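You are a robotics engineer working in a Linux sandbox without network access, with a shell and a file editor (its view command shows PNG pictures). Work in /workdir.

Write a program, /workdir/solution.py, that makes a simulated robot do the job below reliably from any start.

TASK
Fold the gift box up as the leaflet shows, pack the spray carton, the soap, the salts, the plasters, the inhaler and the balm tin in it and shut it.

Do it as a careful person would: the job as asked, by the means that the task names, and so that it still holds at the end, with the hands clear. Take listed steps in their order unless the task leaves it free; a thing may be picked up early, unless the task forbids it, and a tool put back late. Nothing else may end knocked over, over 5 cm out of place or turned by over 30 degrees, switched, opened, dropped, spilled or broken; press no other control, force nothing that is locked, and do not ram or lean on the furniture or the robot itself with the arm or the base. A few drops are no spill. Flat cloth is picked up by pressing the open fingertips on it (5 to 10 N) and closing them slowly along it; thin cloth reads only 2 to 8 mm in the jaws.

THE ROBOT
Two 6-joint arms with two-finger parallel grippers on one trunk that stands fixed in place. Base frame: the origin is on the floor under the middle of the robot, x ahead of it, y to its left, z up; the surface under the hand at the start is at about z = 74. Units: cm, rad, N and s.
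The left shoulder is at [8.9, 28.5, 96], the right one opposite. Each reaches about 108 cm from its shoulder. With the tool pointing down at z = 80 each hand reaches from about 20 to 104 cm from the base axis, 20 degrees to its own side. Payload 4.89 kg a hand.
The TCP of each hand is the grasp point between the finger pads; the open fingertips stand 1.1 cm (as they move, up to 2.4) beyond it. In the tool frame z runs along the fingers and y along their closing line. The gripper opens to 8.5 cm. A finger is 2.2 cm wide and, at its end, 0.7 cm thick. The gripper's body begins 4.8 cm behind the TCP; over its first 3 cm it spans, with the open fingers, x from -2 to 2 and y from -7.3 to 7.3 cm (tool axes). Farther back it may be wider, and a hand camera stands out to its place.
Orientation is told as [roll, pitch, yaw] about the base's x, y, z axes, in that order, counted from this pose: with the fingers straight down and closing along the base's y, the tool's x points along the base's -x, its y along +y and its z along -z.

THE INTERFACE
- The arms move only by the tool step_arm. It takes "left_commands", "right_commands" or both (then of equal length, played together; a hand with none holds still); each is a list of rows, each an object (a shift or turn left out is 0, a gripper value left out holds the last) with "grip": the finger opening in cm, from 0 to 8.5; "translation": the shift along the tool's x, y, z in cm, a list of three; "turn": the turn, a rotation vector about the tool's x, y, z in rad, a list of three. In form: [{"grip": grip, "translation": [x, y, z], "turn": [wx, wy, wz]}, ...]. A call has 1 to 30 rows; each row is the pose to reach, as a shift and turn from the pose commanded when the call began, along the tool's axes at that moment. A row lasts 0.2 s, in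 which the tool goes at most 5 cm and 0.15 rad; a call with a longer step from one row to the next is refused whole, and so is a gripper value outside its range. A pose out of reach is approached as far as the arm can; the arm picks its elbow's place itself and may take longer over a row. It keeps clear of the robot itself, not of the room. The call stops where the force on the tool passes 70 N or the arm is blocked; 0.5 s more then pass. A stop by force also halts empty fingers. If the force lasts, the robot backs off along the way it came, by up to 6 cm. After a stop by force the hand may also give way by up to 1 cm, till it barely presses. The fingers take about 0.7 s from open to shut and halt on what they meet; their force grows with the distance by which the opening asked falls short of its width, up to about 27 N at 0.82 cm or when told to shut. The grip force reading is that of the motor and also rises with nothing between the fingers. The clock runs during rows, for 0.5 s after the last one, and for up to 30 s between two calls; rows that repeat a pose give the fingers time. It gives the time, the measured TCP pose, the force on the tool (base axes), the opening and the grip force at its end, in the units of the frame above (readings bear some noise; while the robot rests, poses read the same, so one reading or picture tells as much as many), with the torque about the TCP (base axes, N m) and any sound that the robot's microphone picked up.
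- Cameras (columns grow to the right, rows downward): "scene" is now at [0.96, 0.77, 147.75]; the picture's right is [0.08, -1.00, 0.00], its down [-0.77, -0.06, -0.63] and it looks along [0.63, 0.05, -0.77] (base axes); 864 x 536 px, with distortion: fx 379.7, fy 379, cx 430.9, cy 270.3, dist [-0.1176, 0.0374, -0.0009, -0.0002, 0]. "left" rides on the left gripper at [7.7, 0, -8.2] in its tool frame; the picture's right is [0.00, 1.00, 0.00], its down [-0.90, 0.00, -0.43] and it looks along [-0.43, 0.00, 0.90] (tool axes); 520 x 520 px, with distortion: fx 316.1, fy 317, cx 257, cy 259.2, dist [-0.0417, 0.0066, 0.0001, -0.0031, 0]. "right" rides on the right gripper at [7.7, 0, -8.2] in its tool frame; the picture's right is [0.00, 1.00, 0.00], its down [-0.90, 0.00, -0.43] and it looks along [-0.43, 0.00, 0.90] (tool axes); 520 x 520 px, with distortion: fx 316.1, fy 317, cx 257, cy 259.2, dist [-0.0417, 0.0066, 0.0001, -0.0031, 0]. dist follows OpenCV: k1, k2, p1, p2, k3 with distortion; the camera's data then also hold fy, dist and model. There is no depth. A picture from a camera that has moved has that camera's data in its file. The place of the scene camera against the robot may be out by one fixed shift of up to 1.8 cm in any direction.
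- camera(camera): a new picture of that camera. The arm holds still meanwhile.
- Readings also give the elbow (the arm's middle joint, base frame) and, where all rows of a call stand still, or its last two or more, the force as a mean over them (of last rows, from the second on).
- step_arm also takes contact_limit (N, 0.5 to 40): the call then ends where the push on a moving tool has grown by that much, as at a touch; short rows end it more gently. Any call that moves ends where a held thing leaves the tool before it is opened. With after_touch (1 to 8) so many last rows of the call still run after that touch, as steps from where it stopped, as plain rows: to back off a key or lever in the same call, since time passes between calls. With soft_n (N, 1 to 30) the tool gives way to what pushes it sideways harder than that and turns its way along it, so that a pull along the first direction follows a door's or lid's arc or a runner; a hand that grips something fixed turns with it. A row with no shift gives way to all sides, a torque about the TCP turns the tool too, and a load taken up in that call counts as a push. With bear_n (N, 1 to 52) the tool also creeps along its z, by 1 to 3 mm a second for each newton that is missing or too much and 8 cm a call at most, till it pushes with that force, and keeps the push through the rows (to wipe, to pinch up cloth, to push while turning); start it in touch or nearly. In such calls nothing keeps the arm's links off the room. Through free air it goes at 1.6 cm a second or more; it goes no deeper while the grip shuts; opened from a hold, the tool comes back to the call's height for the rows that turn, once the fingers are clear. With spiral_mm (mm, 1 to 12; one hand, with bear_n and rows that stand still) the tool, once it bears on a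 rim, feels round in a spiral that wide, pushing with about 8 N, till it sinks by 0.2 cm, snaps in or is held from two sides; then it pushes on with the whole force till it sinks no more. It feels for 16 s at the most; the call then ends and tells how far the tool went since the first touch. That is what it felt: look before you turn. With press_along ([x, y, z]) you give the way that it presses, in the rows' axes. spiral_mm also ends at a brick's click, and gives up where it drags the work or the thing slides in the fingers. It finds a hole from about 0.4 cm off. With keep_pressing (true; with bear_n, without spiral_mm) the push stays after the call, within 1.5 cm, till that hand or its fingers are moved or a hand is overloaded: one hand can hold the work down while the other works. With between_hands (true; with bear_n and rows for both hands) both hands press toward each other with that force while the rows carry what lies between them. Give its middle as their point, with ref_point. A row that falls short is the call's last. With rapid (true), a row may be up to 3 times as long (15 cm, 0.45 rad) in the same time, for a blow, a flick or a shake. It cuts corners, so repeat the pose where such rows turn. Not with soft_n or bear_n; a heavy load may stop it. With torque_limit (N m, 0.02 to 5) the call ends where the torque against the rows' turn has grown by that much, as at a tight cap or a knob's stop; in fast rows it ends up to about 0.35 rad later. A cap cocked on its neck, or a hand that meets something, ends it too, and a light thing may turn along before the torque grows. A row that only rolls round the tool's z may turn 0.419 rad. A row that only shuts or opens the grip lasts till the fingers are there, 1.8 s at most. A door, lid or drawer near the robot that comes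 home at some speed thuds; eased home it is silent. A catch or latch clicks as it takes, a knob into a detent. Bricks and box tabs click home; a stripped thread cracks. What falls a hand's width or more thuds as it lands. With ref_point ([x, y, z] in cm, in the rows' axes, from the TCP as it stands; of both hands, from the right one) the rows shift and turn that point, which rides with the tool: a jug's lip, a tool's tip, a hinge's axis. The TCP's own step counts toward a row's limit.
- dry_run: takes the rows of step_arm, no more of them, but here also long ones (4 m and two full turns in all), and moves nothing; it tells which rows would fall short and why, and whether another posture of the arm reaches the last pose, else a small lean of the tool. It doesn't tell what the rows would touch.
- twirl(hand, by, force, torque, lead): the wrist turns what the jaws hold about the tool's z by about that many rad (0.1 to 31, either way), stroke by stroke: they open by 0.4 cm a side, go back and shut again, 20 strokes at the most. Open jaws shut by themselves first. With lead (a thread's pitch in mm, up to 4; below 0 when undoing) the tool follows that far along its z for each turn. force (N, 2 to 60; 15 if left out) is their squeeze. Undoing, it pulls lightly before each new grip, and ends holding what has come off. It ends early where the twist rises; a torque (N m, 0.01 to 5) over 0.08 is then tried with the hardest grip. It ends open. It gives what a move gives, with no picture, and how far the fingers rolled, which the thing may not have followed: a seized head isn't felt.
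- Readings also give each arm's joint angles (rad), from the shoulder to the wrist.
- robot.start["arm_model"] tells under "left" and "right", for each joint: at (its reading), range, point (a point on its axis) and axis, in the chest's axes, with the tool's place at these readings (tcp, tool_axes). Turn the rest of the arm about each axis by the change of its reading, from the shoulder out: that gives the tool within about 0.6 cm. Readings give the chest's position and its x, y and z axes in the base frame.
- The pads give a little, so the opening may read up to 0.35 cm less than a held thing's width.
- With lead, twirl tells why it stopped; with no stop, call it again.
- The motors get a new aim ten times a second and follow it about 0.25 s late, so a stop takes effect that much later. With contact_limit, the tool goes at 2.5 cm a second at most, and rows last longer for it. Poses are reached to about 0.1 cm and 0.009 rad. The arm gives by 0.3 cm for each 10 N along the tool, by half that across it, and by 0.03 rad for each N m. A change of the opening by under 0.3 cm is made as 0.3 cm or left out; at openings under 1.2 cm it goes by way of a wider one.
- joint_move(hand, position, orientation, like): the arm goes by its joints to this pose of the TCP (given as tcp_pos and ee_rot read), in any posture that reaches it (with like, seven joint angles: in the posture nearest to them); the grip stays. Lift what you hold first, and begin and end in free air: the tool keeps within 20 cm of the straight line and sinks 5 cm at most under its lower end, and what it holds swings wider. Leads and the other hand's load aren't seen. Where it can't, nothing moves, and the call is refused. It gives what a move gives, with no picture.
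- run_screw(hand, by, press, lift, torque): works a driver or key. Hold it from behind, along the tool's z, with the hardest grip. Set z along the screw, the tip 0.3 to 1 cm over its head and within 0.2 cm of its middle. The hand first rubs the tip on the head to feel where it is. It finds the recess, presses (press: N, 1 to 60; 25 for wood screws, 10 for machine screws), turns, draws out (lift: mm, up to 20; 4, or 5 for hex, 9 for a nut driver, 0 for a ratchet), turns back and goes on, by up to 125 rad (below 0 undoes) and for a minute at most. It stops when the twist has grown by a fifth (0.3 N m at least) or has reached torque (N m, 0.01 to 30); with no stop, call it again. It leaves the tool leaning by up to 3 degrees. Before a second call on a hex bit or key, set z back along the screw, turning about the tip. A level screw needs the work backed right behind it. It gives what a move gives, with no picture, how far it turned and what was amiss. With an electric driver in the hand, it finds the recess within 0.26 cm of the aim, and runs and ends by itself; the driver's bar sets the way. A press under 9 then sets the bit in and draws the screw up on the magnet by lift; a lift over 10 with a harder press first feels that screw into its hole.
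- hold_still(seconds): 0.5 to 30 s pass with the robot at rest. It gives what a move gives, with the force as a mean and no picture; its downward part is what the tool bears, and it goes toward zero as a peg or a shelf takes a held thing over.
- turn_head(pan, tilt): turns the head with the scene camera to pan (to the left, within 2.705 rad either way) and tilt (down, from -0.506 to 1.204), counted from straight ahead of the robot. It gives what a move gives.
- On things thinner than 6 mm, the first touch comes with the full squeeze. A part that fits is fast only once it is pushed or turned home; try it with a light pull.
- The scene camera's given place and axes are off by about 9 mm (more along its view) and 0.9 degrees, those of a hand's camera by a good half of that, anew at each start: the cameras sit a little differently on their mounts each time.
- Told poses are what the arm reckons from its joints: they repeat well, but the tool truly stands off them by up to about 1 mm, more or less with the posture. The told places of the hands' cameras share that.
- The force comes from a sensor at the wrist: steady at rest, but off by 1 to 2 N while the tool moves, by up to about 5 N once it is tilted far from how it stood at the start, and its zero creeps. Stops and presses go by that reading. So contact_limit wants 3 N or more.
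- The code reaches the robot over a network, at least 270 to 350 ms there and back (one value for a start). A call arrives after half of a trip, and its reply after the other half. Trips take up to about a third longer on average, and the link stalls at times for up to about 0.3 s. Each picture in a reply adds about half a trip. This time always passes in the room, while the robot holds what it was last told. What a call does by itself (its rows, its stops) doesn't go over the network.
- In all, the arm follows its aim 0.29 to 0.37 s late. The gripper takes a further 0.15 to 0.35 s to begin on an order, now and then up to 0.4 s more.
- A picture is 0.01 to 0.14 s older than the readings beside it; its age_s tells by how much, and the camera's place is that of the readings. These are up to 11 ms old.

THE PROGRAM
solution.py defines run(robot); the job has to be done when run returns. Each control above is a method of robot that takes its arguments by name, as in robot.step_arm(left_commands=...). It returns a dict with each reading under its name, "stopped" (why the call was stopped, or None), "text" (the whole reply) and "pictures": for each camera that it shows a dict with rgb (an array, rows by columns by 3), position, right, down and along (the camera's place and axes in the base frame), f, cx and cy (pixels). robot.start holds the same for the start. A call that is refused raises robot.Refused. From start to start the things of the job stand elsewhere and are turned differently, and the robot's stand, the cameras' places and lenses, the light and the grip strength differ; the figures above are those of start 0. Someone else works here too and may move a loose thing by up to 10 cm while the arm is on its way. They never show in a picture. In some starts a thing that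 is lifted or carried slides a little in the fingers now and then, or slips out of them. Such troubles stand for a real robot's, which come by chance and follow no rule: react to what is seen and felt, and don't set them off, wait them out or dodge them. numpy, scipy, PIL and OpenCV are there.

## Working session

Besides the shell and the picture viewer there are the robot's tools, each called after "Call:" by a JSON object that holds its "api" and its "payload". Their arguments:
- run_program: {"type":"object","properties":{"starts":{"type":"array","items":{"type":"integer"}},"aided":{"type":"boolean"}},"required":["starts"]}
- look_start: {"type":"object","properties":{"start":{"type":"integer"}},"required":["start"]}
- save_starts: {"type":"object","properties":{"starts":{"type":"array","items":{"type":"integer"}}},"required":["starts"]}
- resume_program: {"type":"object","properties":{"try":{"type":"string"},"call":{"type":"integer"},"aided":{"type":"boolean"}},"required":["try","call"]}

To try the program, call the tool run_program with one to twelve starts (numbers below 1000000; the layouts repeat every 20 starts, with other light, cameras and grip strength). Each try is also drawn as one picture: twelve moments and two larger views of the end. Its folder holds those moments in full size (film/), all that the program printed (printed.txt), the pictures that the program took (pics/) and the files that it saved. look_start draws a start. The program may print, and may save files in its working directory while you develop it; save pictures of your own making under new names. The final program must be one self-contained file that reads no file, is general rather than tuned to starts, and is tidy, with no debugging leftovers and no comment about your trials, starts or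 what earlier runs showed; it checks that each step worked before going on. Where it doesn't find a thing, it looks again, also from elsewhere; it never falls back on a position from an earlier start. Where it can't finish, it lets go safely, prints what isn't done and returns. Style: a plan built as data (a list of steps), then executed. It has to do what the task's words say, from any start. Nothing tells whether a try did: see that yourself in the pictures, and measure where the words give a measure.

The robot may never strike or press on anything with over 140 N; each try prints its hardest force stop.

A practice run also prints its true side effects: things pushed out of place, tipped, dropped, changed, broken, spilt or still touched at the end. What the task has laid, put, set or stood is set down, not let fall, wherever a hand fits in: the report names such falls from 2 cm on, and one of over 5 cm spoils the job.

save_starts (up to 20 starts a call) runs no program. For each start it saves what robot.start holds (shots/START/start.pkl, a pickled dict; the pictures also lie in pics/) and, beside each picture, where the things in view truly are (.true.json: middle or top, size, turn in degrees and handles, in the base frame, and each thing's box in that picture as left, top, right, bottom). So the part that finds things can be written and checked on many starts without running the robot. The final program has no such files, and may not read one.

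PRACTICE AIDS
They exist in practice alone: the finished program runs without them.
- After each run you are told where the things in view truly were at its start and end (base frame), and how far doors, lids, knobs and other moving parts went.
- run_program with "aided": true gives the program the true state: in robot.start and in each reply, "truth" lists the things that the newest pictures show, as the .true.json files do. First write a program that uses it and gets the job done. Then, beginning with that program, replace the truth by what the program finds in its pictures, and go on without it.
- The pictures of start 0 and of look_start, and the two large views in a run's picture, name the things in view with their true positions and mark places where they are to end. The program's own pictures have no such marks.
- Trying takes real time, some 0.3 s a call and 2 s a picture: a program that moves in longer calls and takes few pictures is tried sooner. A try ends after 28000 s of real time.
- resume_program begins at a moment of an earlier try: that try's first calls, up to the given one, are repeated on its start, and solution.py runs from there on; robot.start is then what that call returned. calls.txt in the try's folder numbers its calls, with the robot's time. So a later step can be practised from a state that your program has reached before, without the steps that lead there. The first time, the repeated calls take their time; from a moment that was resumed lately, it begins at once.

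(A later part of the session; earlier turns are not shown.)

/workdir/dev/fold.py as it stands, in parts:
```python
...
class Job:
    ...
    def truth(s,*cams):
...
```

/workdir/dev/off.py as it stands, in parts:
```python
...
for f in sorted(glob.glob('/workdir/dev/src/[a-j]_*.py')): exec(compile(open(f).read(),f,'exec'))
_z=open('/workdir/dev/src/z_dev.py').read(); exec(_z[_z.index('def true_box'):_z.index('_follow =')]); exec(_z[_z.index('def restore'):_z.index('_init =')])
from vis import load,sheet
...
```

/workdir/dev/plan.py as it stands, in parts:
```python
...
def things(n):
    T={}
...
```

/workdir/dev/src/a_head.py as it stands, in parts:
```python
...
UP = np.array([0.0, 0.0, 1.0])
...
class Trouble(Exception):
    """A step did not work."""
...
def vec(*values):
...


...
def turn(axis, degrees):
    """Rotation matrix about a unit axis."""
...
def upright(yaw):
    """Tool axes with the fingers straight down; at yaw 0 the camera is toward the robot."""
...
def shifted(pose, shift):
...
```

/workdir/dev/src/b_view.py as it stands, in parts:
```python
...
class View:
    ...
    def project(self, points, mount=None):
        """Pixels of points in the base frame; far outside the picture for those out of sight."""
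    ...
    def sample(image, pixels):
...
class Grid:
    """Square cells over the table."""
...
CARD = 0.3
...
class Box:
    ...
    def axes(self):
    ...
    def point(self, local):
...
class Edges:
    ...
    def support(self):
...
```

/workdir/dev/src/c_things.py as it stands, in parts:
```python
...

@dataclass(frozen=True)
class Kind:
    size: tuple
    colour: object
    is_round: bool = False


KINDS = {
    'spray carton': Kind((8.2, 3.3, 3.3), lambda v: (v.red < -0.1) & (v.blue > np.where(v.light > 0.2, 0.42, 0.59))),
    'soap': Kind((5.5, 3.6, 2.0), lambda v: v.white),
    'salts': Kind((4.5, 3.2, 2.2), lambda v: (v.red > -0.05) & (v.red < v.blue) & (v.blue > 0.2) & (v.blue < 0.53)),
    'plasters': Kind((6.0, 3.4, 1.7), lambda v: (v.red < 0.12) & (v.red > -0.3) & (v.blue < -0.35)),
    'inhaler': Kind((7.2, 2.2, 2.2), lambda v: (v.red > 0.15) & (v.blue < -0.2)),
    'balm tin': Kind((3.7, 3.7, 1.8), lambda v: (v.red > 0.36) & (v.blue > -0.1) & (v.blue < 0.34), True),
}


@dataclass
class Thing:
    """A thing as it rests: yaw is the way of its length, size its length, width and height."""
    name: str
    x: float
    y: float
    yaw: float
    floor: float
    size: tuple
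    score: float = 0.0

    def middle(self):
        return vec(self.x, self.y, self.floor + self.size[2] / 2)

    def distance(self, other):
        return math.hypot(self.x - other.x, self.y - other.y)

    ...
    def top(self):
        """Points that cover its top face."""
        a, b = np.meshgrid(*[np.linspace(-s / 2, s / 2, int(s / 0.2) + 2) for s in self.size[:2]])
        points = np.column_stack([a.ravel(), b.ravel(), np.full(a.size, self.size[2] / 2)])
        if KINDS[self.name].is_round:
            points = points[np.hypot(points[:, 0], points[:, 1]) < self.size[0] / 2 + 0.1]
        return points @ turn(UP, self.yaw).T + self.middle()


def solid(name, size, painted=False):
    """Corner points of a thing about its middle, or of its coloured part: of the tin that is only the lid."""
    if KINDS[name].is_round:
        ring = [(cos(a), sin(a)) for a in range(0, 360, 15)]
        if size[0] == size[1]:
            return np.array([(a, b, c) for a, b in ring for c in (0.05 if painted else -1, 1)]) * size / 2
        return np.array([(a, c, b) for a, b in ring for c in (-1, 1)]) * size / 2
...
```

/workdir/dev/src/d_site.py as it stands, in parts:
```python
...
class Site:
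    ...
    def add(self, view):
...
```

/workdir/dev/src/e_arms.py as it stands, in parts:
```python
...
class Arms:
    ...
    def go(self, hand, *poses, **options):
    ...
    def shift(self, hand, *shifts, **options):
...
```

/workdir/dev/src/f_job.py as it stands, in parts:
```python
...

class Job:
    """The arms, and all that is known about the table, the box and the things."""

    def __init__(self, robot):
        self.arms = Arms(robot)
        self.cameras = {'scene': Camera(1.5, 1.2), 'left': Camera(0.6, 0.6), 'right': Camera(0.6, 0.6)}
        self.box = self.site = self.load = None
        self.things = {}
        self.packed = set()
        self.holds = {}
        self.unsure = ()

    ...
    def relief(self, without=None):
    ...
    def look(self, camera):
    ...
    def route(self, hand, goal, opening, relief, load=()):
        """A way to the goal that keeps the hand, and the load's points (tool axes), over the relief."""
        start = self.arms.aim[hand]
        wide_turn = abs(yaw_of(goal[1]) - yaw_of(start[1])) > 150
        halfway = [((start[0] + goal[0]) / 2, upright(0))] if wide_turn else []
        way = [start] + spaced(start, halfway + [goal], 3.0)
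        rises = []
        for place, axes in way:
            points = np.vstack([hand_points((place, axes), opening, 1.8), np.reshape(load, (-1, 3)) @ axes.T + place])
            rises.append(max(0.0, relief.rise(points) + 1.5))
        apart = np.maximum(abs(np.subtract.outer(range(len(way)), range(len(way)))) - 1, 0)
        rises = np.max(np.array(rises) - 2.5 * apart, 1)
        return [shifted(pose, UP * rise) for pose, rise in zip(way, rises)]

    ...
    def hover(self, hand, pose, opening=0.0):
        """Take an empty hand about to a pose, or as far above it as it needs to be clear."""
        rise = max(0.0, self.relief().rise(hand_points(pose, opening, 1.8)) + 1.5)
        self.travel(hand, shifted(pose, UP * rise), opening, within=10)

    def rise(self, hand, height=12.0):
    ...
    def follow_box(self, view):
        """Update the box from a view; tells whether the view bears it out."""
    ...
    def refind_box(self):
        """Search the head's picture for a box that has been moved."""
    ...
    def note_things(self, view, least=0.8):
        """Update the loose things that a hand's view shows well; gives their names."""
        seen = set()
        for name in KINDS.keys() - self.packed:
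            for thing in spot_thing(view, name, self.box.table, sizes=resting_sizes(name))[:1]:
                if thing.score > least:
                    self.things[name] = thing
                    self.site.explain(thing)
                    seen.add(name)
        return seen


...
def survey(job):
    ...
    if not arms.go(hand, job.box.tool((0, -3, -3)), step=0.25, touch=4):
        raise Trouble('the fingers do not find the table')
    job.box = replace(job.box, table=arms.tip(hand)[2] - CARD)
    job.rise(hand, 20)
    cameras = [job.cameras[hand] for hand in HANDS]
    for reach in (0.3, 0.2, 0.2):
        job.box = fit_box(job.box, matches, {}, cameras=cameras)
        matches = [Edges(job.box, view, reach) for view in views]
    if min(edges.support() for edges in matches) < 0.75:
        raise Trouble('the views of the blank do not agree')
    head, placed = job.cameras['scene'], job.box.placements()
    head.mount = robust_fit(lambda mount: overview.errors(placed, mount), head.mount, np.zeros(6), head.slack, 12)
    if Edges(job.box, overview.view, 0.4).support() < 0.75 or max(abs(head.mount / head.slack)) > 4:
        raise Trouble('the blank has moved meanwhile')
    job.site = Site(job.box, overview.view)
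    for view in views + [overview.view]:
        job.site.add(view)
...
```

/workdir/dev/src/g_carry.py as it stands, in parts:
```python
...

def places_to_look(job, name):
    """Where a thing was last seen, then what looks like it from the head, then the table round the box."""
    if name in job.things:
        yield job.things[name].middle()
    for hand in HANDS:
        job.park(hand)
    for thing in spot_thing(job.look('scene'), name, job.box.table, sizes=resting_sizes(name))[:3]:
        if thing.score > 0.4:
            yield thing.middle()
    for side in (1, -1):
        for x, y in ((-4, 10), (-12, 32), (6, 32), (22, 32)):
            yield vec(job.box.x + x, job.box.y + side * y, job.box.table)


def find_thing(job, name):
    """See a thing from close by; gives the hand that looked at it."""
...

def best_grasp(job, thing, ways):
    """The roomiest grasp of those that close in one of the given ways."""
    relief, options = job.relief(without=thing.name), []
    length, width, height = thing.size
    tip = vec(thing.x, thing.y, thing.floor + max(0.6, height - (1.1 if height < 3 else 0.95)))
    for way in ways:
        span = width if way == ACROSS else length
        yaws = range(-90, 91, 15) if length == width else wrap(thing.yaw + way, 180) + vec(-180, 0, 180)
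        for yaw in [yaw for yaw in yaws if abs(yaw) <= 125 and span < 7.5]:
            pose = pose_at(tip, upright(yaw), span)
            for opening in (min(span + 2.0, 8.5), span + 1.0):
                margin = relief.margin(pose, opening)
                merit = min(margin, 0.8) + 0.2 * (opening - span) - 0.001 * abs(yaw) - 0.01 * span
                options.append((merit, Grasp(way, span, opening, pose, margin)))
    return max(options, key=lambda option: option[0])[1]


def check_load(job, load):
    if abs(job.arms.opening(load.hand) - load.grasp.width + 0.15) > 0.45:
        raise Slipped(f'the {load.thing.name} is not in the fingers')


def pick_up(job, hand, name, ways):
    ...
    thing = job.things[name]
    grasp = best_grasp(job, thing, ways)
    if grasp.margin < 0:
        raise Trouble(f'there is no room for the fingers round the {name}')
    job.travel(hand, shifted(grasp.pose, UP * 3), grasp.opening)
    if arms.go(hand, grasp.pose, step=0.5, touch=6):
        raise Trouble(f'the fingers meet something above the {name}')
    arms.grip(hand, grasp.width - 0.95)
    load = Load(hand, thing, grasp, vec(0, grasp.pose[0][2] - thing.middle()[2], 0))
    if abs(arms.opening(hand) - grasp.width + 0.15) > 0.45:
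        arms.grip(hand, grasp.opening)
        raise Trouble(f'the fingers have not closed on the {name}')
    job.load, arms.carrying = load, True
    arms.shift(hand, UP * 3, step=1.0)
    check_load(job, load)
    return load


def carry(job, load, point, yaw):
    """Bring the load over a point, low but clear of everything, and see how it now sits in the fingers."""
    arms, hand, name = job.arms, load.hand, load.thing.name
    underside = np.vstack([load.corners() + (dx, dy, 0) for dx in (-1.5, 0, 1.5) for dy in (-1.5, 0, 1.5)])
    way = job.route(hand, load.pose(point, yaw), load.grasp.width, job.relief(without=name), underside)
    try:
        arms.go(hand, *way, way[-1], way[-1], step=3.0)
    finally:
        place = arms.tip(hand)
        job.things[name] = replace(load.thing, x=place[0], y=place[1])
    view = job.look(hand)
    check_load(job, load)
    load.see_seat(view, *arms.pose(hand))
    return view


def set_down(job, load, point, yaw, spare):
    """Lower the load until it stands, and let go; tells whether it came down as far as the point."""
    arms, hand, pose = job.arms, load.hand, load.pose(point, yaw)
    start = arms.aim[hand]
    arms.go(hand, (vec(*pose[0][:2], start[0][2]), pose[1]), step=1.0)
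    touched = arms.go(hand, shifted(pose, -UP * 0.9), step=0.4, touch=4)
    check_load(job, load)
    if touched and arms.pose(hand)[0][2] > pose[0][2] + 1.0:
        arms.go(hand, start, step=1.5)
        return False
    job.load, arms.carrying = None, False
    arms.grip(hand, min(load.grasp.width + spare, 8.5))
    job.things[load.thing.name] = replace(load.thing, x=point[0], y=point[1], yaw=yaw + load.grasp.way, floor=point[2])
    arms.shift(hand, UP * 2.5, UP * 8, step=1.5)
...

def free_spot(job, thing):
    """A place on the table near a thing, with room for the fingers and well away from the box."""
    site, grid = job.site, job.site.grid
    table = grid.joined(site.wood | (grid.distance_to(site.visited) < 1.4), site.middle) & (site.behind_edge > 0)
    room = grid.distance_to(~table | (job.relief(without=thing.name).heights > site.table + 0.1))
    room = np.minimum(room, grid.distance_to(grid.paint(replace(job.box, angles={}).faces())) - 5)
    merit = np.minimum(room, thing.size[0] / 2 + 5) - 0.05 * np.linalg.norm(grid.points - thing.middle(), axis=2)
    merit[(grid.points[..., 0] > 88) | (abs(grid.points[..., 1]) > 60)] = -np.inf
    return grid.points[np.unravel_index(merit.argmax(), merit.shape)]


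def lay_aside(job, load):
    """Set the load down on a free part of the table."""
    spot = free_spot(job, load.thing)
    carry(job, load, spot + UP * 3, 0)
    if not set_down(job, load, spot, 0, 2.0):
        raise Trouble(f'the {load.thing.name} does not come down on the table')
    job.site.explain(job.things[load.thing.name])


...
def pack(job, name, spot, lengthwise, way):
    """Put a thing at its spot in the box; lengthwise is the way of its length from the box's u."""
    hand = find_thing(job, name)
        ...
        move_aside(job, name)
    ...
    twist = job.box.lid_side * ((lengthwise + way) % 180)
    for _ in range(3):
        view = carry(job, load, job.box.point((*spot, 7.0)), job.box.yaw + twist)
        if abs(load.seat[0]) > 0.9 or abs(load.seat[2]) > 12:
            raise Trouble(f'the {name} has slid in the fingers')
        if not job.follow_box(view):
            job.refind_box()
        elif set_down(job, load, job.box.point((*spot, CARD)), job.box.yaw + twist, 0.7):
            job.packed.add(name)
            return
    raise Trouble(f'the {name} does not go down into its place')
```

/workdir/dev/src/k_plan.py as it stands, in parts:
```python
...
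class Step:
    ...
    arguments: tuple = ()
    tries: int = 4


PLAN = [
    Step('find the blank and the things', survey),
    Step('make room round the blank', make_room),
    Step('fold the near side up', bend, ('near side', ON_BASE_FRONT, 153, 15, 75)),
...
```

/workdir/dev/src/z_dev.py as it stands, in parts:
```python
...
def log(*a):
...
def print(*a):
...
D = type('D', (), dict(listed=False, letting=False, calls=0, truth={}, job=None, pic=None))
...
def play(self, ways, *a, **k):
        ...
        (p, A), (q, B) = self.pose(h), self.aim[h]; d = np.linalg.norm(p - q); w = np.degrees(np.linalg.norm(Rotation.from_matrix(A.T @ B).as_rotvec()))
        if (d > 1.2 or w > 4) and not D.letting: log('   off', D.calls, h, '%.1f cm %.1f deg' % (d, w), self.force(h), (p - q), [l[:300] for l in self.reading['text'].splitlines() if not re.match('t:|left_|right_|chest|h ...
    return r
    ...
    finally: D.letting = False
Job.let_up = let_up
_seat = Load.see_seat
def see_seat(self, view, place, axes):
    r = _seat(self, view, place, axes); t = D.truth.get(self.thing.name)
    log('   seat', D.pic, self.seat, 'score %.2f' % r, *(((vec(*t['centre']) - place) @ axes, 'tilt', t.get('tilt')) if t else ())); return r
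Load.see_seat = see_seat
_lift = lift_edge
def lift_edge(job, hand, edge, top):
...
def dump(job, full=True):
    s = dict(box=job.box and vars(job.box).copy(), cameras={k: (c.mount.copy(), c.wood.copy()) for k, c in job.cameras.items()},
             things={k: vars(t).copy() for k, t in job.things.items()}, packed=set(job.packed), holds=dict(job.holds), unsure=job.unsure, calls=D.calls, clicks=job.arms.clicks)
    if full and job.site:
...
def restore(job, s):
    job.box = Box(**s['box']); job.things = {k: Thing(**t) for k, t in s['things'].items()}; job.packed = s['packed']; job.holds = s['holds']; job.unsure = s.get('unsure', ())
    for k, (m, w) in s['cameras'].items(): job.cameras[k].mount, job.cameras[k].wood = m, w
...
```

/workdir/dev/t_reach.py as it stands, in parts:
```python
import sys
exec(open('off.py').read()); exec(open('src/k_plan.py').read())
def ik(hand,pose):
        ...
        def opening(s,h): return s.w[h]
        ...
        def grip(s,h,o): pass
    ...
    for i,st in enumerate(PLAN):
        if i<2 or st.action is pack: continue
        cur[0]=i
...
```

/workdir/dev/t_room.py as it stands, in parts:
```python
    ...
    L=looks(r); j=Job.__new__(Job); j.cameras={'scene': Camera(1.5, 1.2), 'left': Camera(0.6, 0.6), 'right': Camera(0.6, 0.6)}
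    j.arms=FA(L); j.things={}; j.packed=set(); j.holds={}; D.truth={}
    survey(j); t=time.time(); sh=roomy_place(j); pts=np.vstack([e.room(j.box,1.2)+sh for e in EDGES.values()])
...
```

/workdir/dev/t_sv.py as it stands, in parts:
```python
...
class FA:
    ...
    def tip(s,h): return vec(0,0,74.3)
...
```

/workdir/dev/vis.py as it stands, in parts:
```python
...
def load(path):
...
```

View /tmp/a.png

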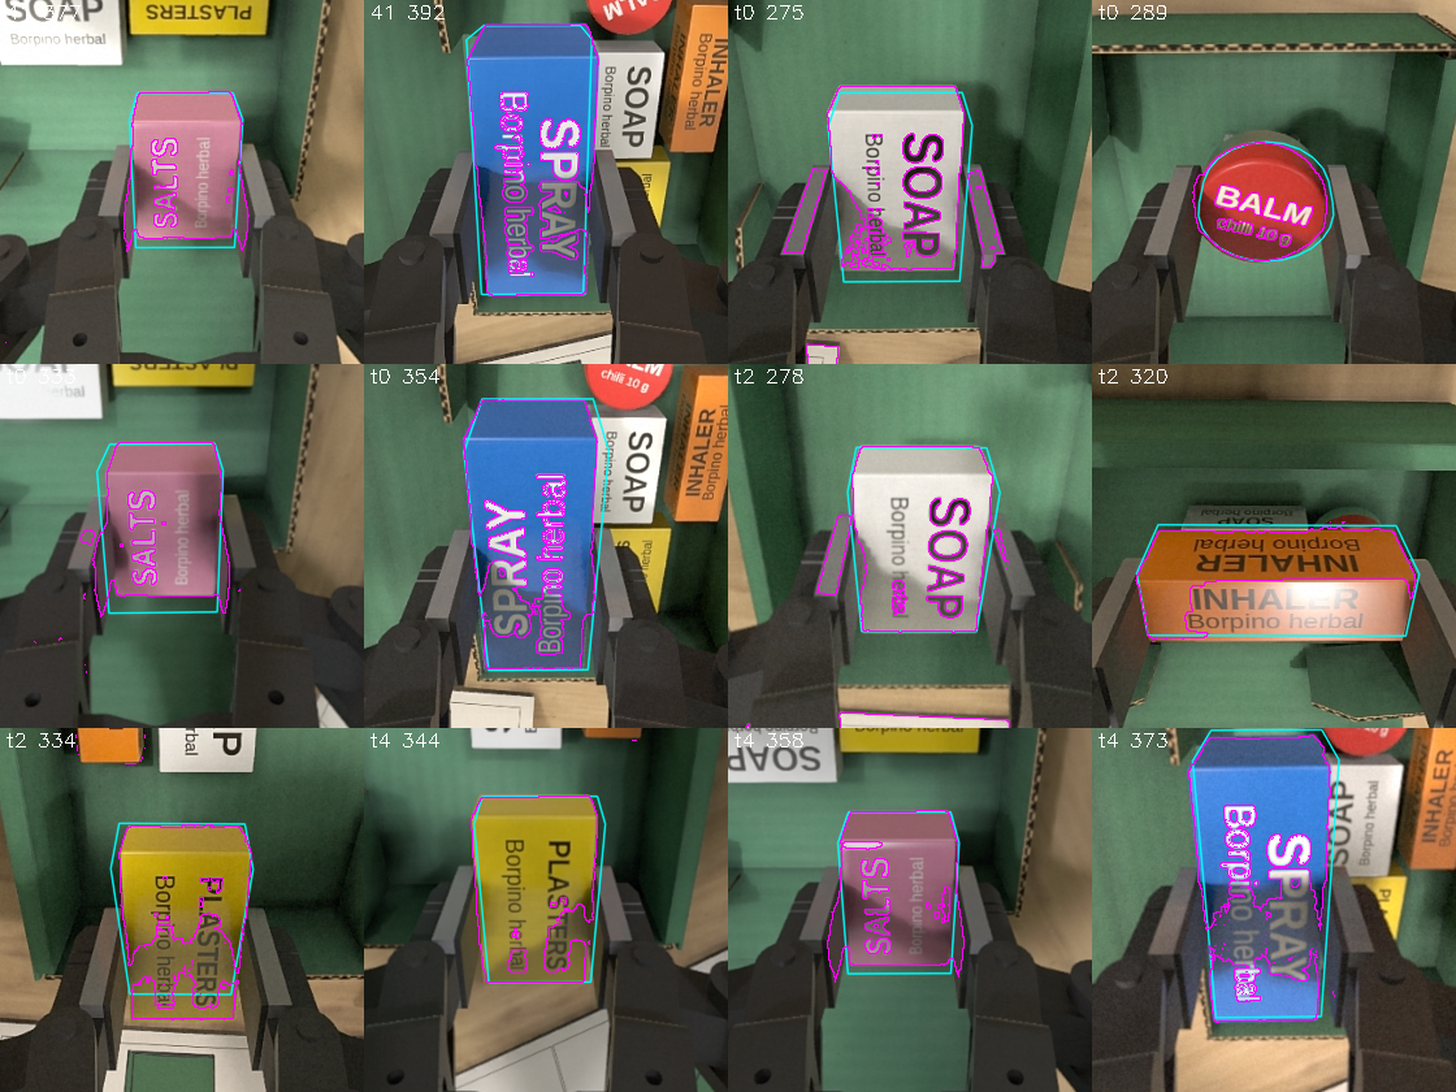

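```bash
cd /workdir/dev; python3 - <<'E'
p='src/g_carry.py'; s=open(p).read()
a=s.index('@dataclass\nclass Load'); b=s.index('def places_to_look')
s=s[:a]+'''@dataclass
class Load:
    """A thing in a hand, with its middle at depth along the fingers."""
    hand: str
    thing: Thing
    grasp: Grasp
    depth: float

    def corners(self, painted=False):
        """In the tool's axes."""
        shape = solid(self.thing.name, self.thing.size, painted) @ turn(UP, self.grasp.way).T
        return shape * (1, 1, -1) + (0, 0, self.depth)

    def underside(self, margin):
        x, y, z = self.corners().max(0)
        return Grid((-x - margin, -y - margin), (x + margin, y + margin), 0.3, z).points.reshape(-1, 3)

    def pose(self, point, yaw):
        """The tool's pose that brings the thing's underside to a point."""
        return point + UP * self.corners()[:, 2].max(), upright(yaw)

    def offset(self, view, place, axes):
        """How far both ends of the thing seem shifted along the fingers' width, in the hand's own view."""
        eye, corners = (view.pose()[0] - place) @ axes, self.corners(painted=True)
        ends = eye[0] + (corners[:, 0] - eye[0]) * (self.depth - eye[2]) / (corners[:, 2] - eye[2])
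        half = 0.3 * self.grasp.width
        strip = Grid((ends.min() - 3, -half), (ends.max() + 3, half), 0.05, self.depth).points
        colour = view.sample(KINDS[self.thing.name].colour(view), view.project(strip @ axes.T + place))
        seen = strip[colour.mean(1) > 0.3, 0, 0]
        return np.median([0, seen[0] - ends.min(), seen[-1] - ends.max()]) if len(seen) else 0.0


'''+s[b:]
s=s.replace('''def best_grasp(''','''def find_things(job):
    for name in KINDS:
        if name not in job.seen:
            find_thing(job, name)


def best_grasp(''')
s=s.replace('''    load = Load(hand, thing, grasp, vec(0, grasp.pose[0][2] - thing.middle()[2], 0))
    if abs(arms.opening(hand) - grasp.width + 0.15) > 0.45:
        arms.grip(hand, grasp.opening)
        raise Trouble(f'the fingers have not closed on the {name}')
''','''    load = Load(hand, thing, grasp, grasp.pose[0][2] - thing.middle()[2])
    if not is_held(job, load) or abs(load.offset(job.look(hand), *arms.pose(hand))) > 0.55:
        arms.grip(hand, grasp.opening)
        raise Trouble(f'the fingers have not closed on the middle of the {name}')
''')
s=s.replace('''def check_load(job, load):
    if abs(job.arms.opening(load.hand) - load.grasp.width + 0.15) > 0.45:
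''','''def is_held(job, load):
    return abs(job.arms.opening(load.hand) - load.grasp.width + 0.1) < 0.45


def check_load(job, load):
    if not is_held(job, load):
''')
a=s.index('def carry('); b=s.index('def free_spot')
s=s[:a]+'''def carry(job, load, point, yaw):
    """Bring the load over a point, low but clear of everything."""
    arms, hand, name = job.arms, load.hand, load.thing.name
    way = job.route(hand, load.pose(point, yaw), load.grasp.width, job.relief(without=name), load.underside(1.8))
    try:
        arms.go(hand, *way, way[-1], way[-1], step=3.0)
    finally:
        place = arms.tip(hand)
        job.things[name] = replace(load.thing, x=place[0], y=place[1])
    check_load(job, load)


def set_down(job, load, point, yaw, spare, within):
    """Lower the load until it stands and let go, unless it meets something more than within over the point."""
    arms, hand, pose = job.arms, load.hand, load.pose(point, yaw)
    start = arms.aim[hand]
    arms.go(hand, (vec(*pose[0][:2], start[0][2]), pose[1]), step=1.0)
    touched = arms.go(hand, shifted(pose, -UP * 0.9), step=0.4, touch=4)
    check_load(job, load)
    if touched and arms.pose(hand)[0][2] > pose[0][2] + within:
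        arms.go(hand, start, step=1.5)
        raise Trouble(f'the {load.thing.name} meets something on its way down')
    job.load, arms.carrying = None, False
    arms.grip(hand, min(load.grasp.width + spare, 8.5))
    job.things[load.thing.name] = replace(load.thing, x=point[0], y=point[1], yaw=yaw + load.grasp.way, floor=point[2])
    arms.shift(hand, UP * 2.5, UP * 10, step=1.5)


'''+s[b:]
s=s.replace('''    if not set_down(job, load, spot, 0, 2.0):
        raise Trouble(f'the {load.thing.name} does not come down on the table')
''','''    set_down(job, load, spot, 0, spare=2.0, within=3.0)
''')
a=s.index('    for _ in range(3):\n        view = carry')
s=s[:a]+'''    for _ in range(3):
        carry(job, load, job.box.point((*spot, 7.0)), job.box.yaw + twist)
        view = job.look(hand)
        if job.follow_box(view):
            break
        job.refind_box()
    else:
        raise Trouble('the box is not where it should be')
    if abs(load.offset(view, *job.arms.pose(hand))) > 1.0:
        raise Trouble(f'the {name} has slid in the fingers')
    set_down(job, load, job.box.point((*spot, CARD)), job.box.yaw + twist, spare=0.7, within=1.1)
    if not job.things[name].is_in(job.look(hand)):
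        raise Trouble(f'the {name} does not lie in its place')
    job.packed.add(name)

'''
open(p,'w').write(s)

p='src/c_things.py'; s=open(p).read()
s=s.replace('''        return points @ turn(UP, self.yaw).T + self.middle()

''','''        return points @ turn(UP, self.yaw).T + self.middle()

    def is_in(self, view):
        """Whether the view shows it at this place."""
        pixels = view.project(self.top())[None]
        own, card = (view.sample(mask, pixels).mean() for mask in (KINDS[self.name].colour(view), view.card))
        return own > 0.12 and card < 0.3

''',1)
open(p,'w').write(s)

p='src/f_job.py'; s=open(p).read()
s=s.replace("        self.packed = set()\n","        self.seen, self.packed = set(), set()\n")
s=s.replace("rises.append(max(0.0, relief.rise(points) + 1.5))","rises.append(max(0.0, relief.rise(points) + HEADROOM))")
s=s.replace("opening, 1.8)) + 1.5)","opening, 1.8)) + HEADROOM)")
s=s.replace("class Job:","HEADROOM = 2.5\n\n\nclass Job:")
s=s.replace('''                    seen.add(name)
        return seen''','''                    seen.add(name)
        self.seen |= seen
        return seen''')
s=s.replace("if min(edges.support() for edges in matches) < 0.75:","if min(edges.support() for edges in matches) < 0.55:")
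open(p,'w').write(s)

p='src/k_plan.py'; s=open(p).read()
s=s.replace("    Step('find the blank and the things', survey),\n    Step('make room round the blank', make_room),","    Step('find the blank', survey),\n    Step('find the things', find_things),\n    Step('make room round the blank', make_room),")
s=s.replace("tries: int = 4","tries: int = 5")
open(p,'w').write(s)

p='src/z_dev.py'; s=open(p).read()
a=s.index('_seat = Load'); b=s.index('_lift = lift_edge')
s=s[:a]+'''_seat = Load.offset
def offset(self, view, place, axes):
    r = _seat(self, view, place, axes); t = D.truth.get(self.thing.name)
    log('   seat', D.pic, self.thing.name[:5], '%.2f' % r, *(((vec(*t['centre']) - place) @ axes - (0, 0, self.depth), 'tilt', t.get('tilt')) if t else ())); return r
Load.offset = offset
_is_in = Thing.is_in
def is_in(self, view):
    r = _is_in(self, view); t = D.truth.get(self.name); px = view.project(self.top())[None]
    log('   placed', D.pic, self.name[:5], r, '%.2f %.2f' % tuple(view.sample(m, px).mean() for m in (KINDS[self.name].colour(view), view.card)), *(((vec(*t['centre']) - self.middle()) @ D.job.box.axes(), 'tilt', t.get('tilt')) if t else ())); return r
Thing.is_in = is_in
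'''+s[b:]
s=s.replace("packed=set(job.packed),","packed=set(job.packed), seen=set(job.seen),").replace("job.holds = s['holds'];","job.holds = s['holds']; job.seen = s.get('seen', set());")
s=s.replace("if (d > 1.2 or w > 4) and not D.letting:","if (d > 1.2 or w > 4) and not D.letting or 'out of reach' in self.reading['text']:")
s=s.replace("Job.let_up = let_up\n","""Job.let_up = let_up
_recover = recover
def recover(job):
    D.letting = True
    try: _recover(job)
    finally: D.letting = False
""")
open(p,'w').write(s)
p='sm'; s=open(p).read()
s=s.replace("""        elif 'seat' in l:
            if len(sys.argv)>2: print(' ',step,l.strip())
""","""        elif l.startswith(('   seat','   placed')):
            x=[float(v) for v in re.findall(r'-?\\d+\\.\\d*',l)]
            if l.startswith('   placed'): bad='False' in l or x[0]<0.3 or x[1]>0.15 or max(map(abs,x[2:]),default=0)>0.42
            else: bad=max(map(abs,x))>0.38
            if bad or len(sys.argv)>2: print(' ',step,l.strip())
""").replace("step.startswith('11')","step.startswith('12')").replace("('11','12')","('12','13')").replace("print(' ',l.strip()[:38],l[l.rindex('['):])","print(' ',l.strip()[:33])")
open(p,'w').write(s)
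E
sed -i 's/if i<2 or/if i<3 or/' t_reach.py; sed -i 's/j.things={}; j.packed=set()/j.things={}; j.seen=set(); j.unsure=(); j.packed=set()/' t_sv.py t_room.py; ./mk dev
```

```text
(no output)
```

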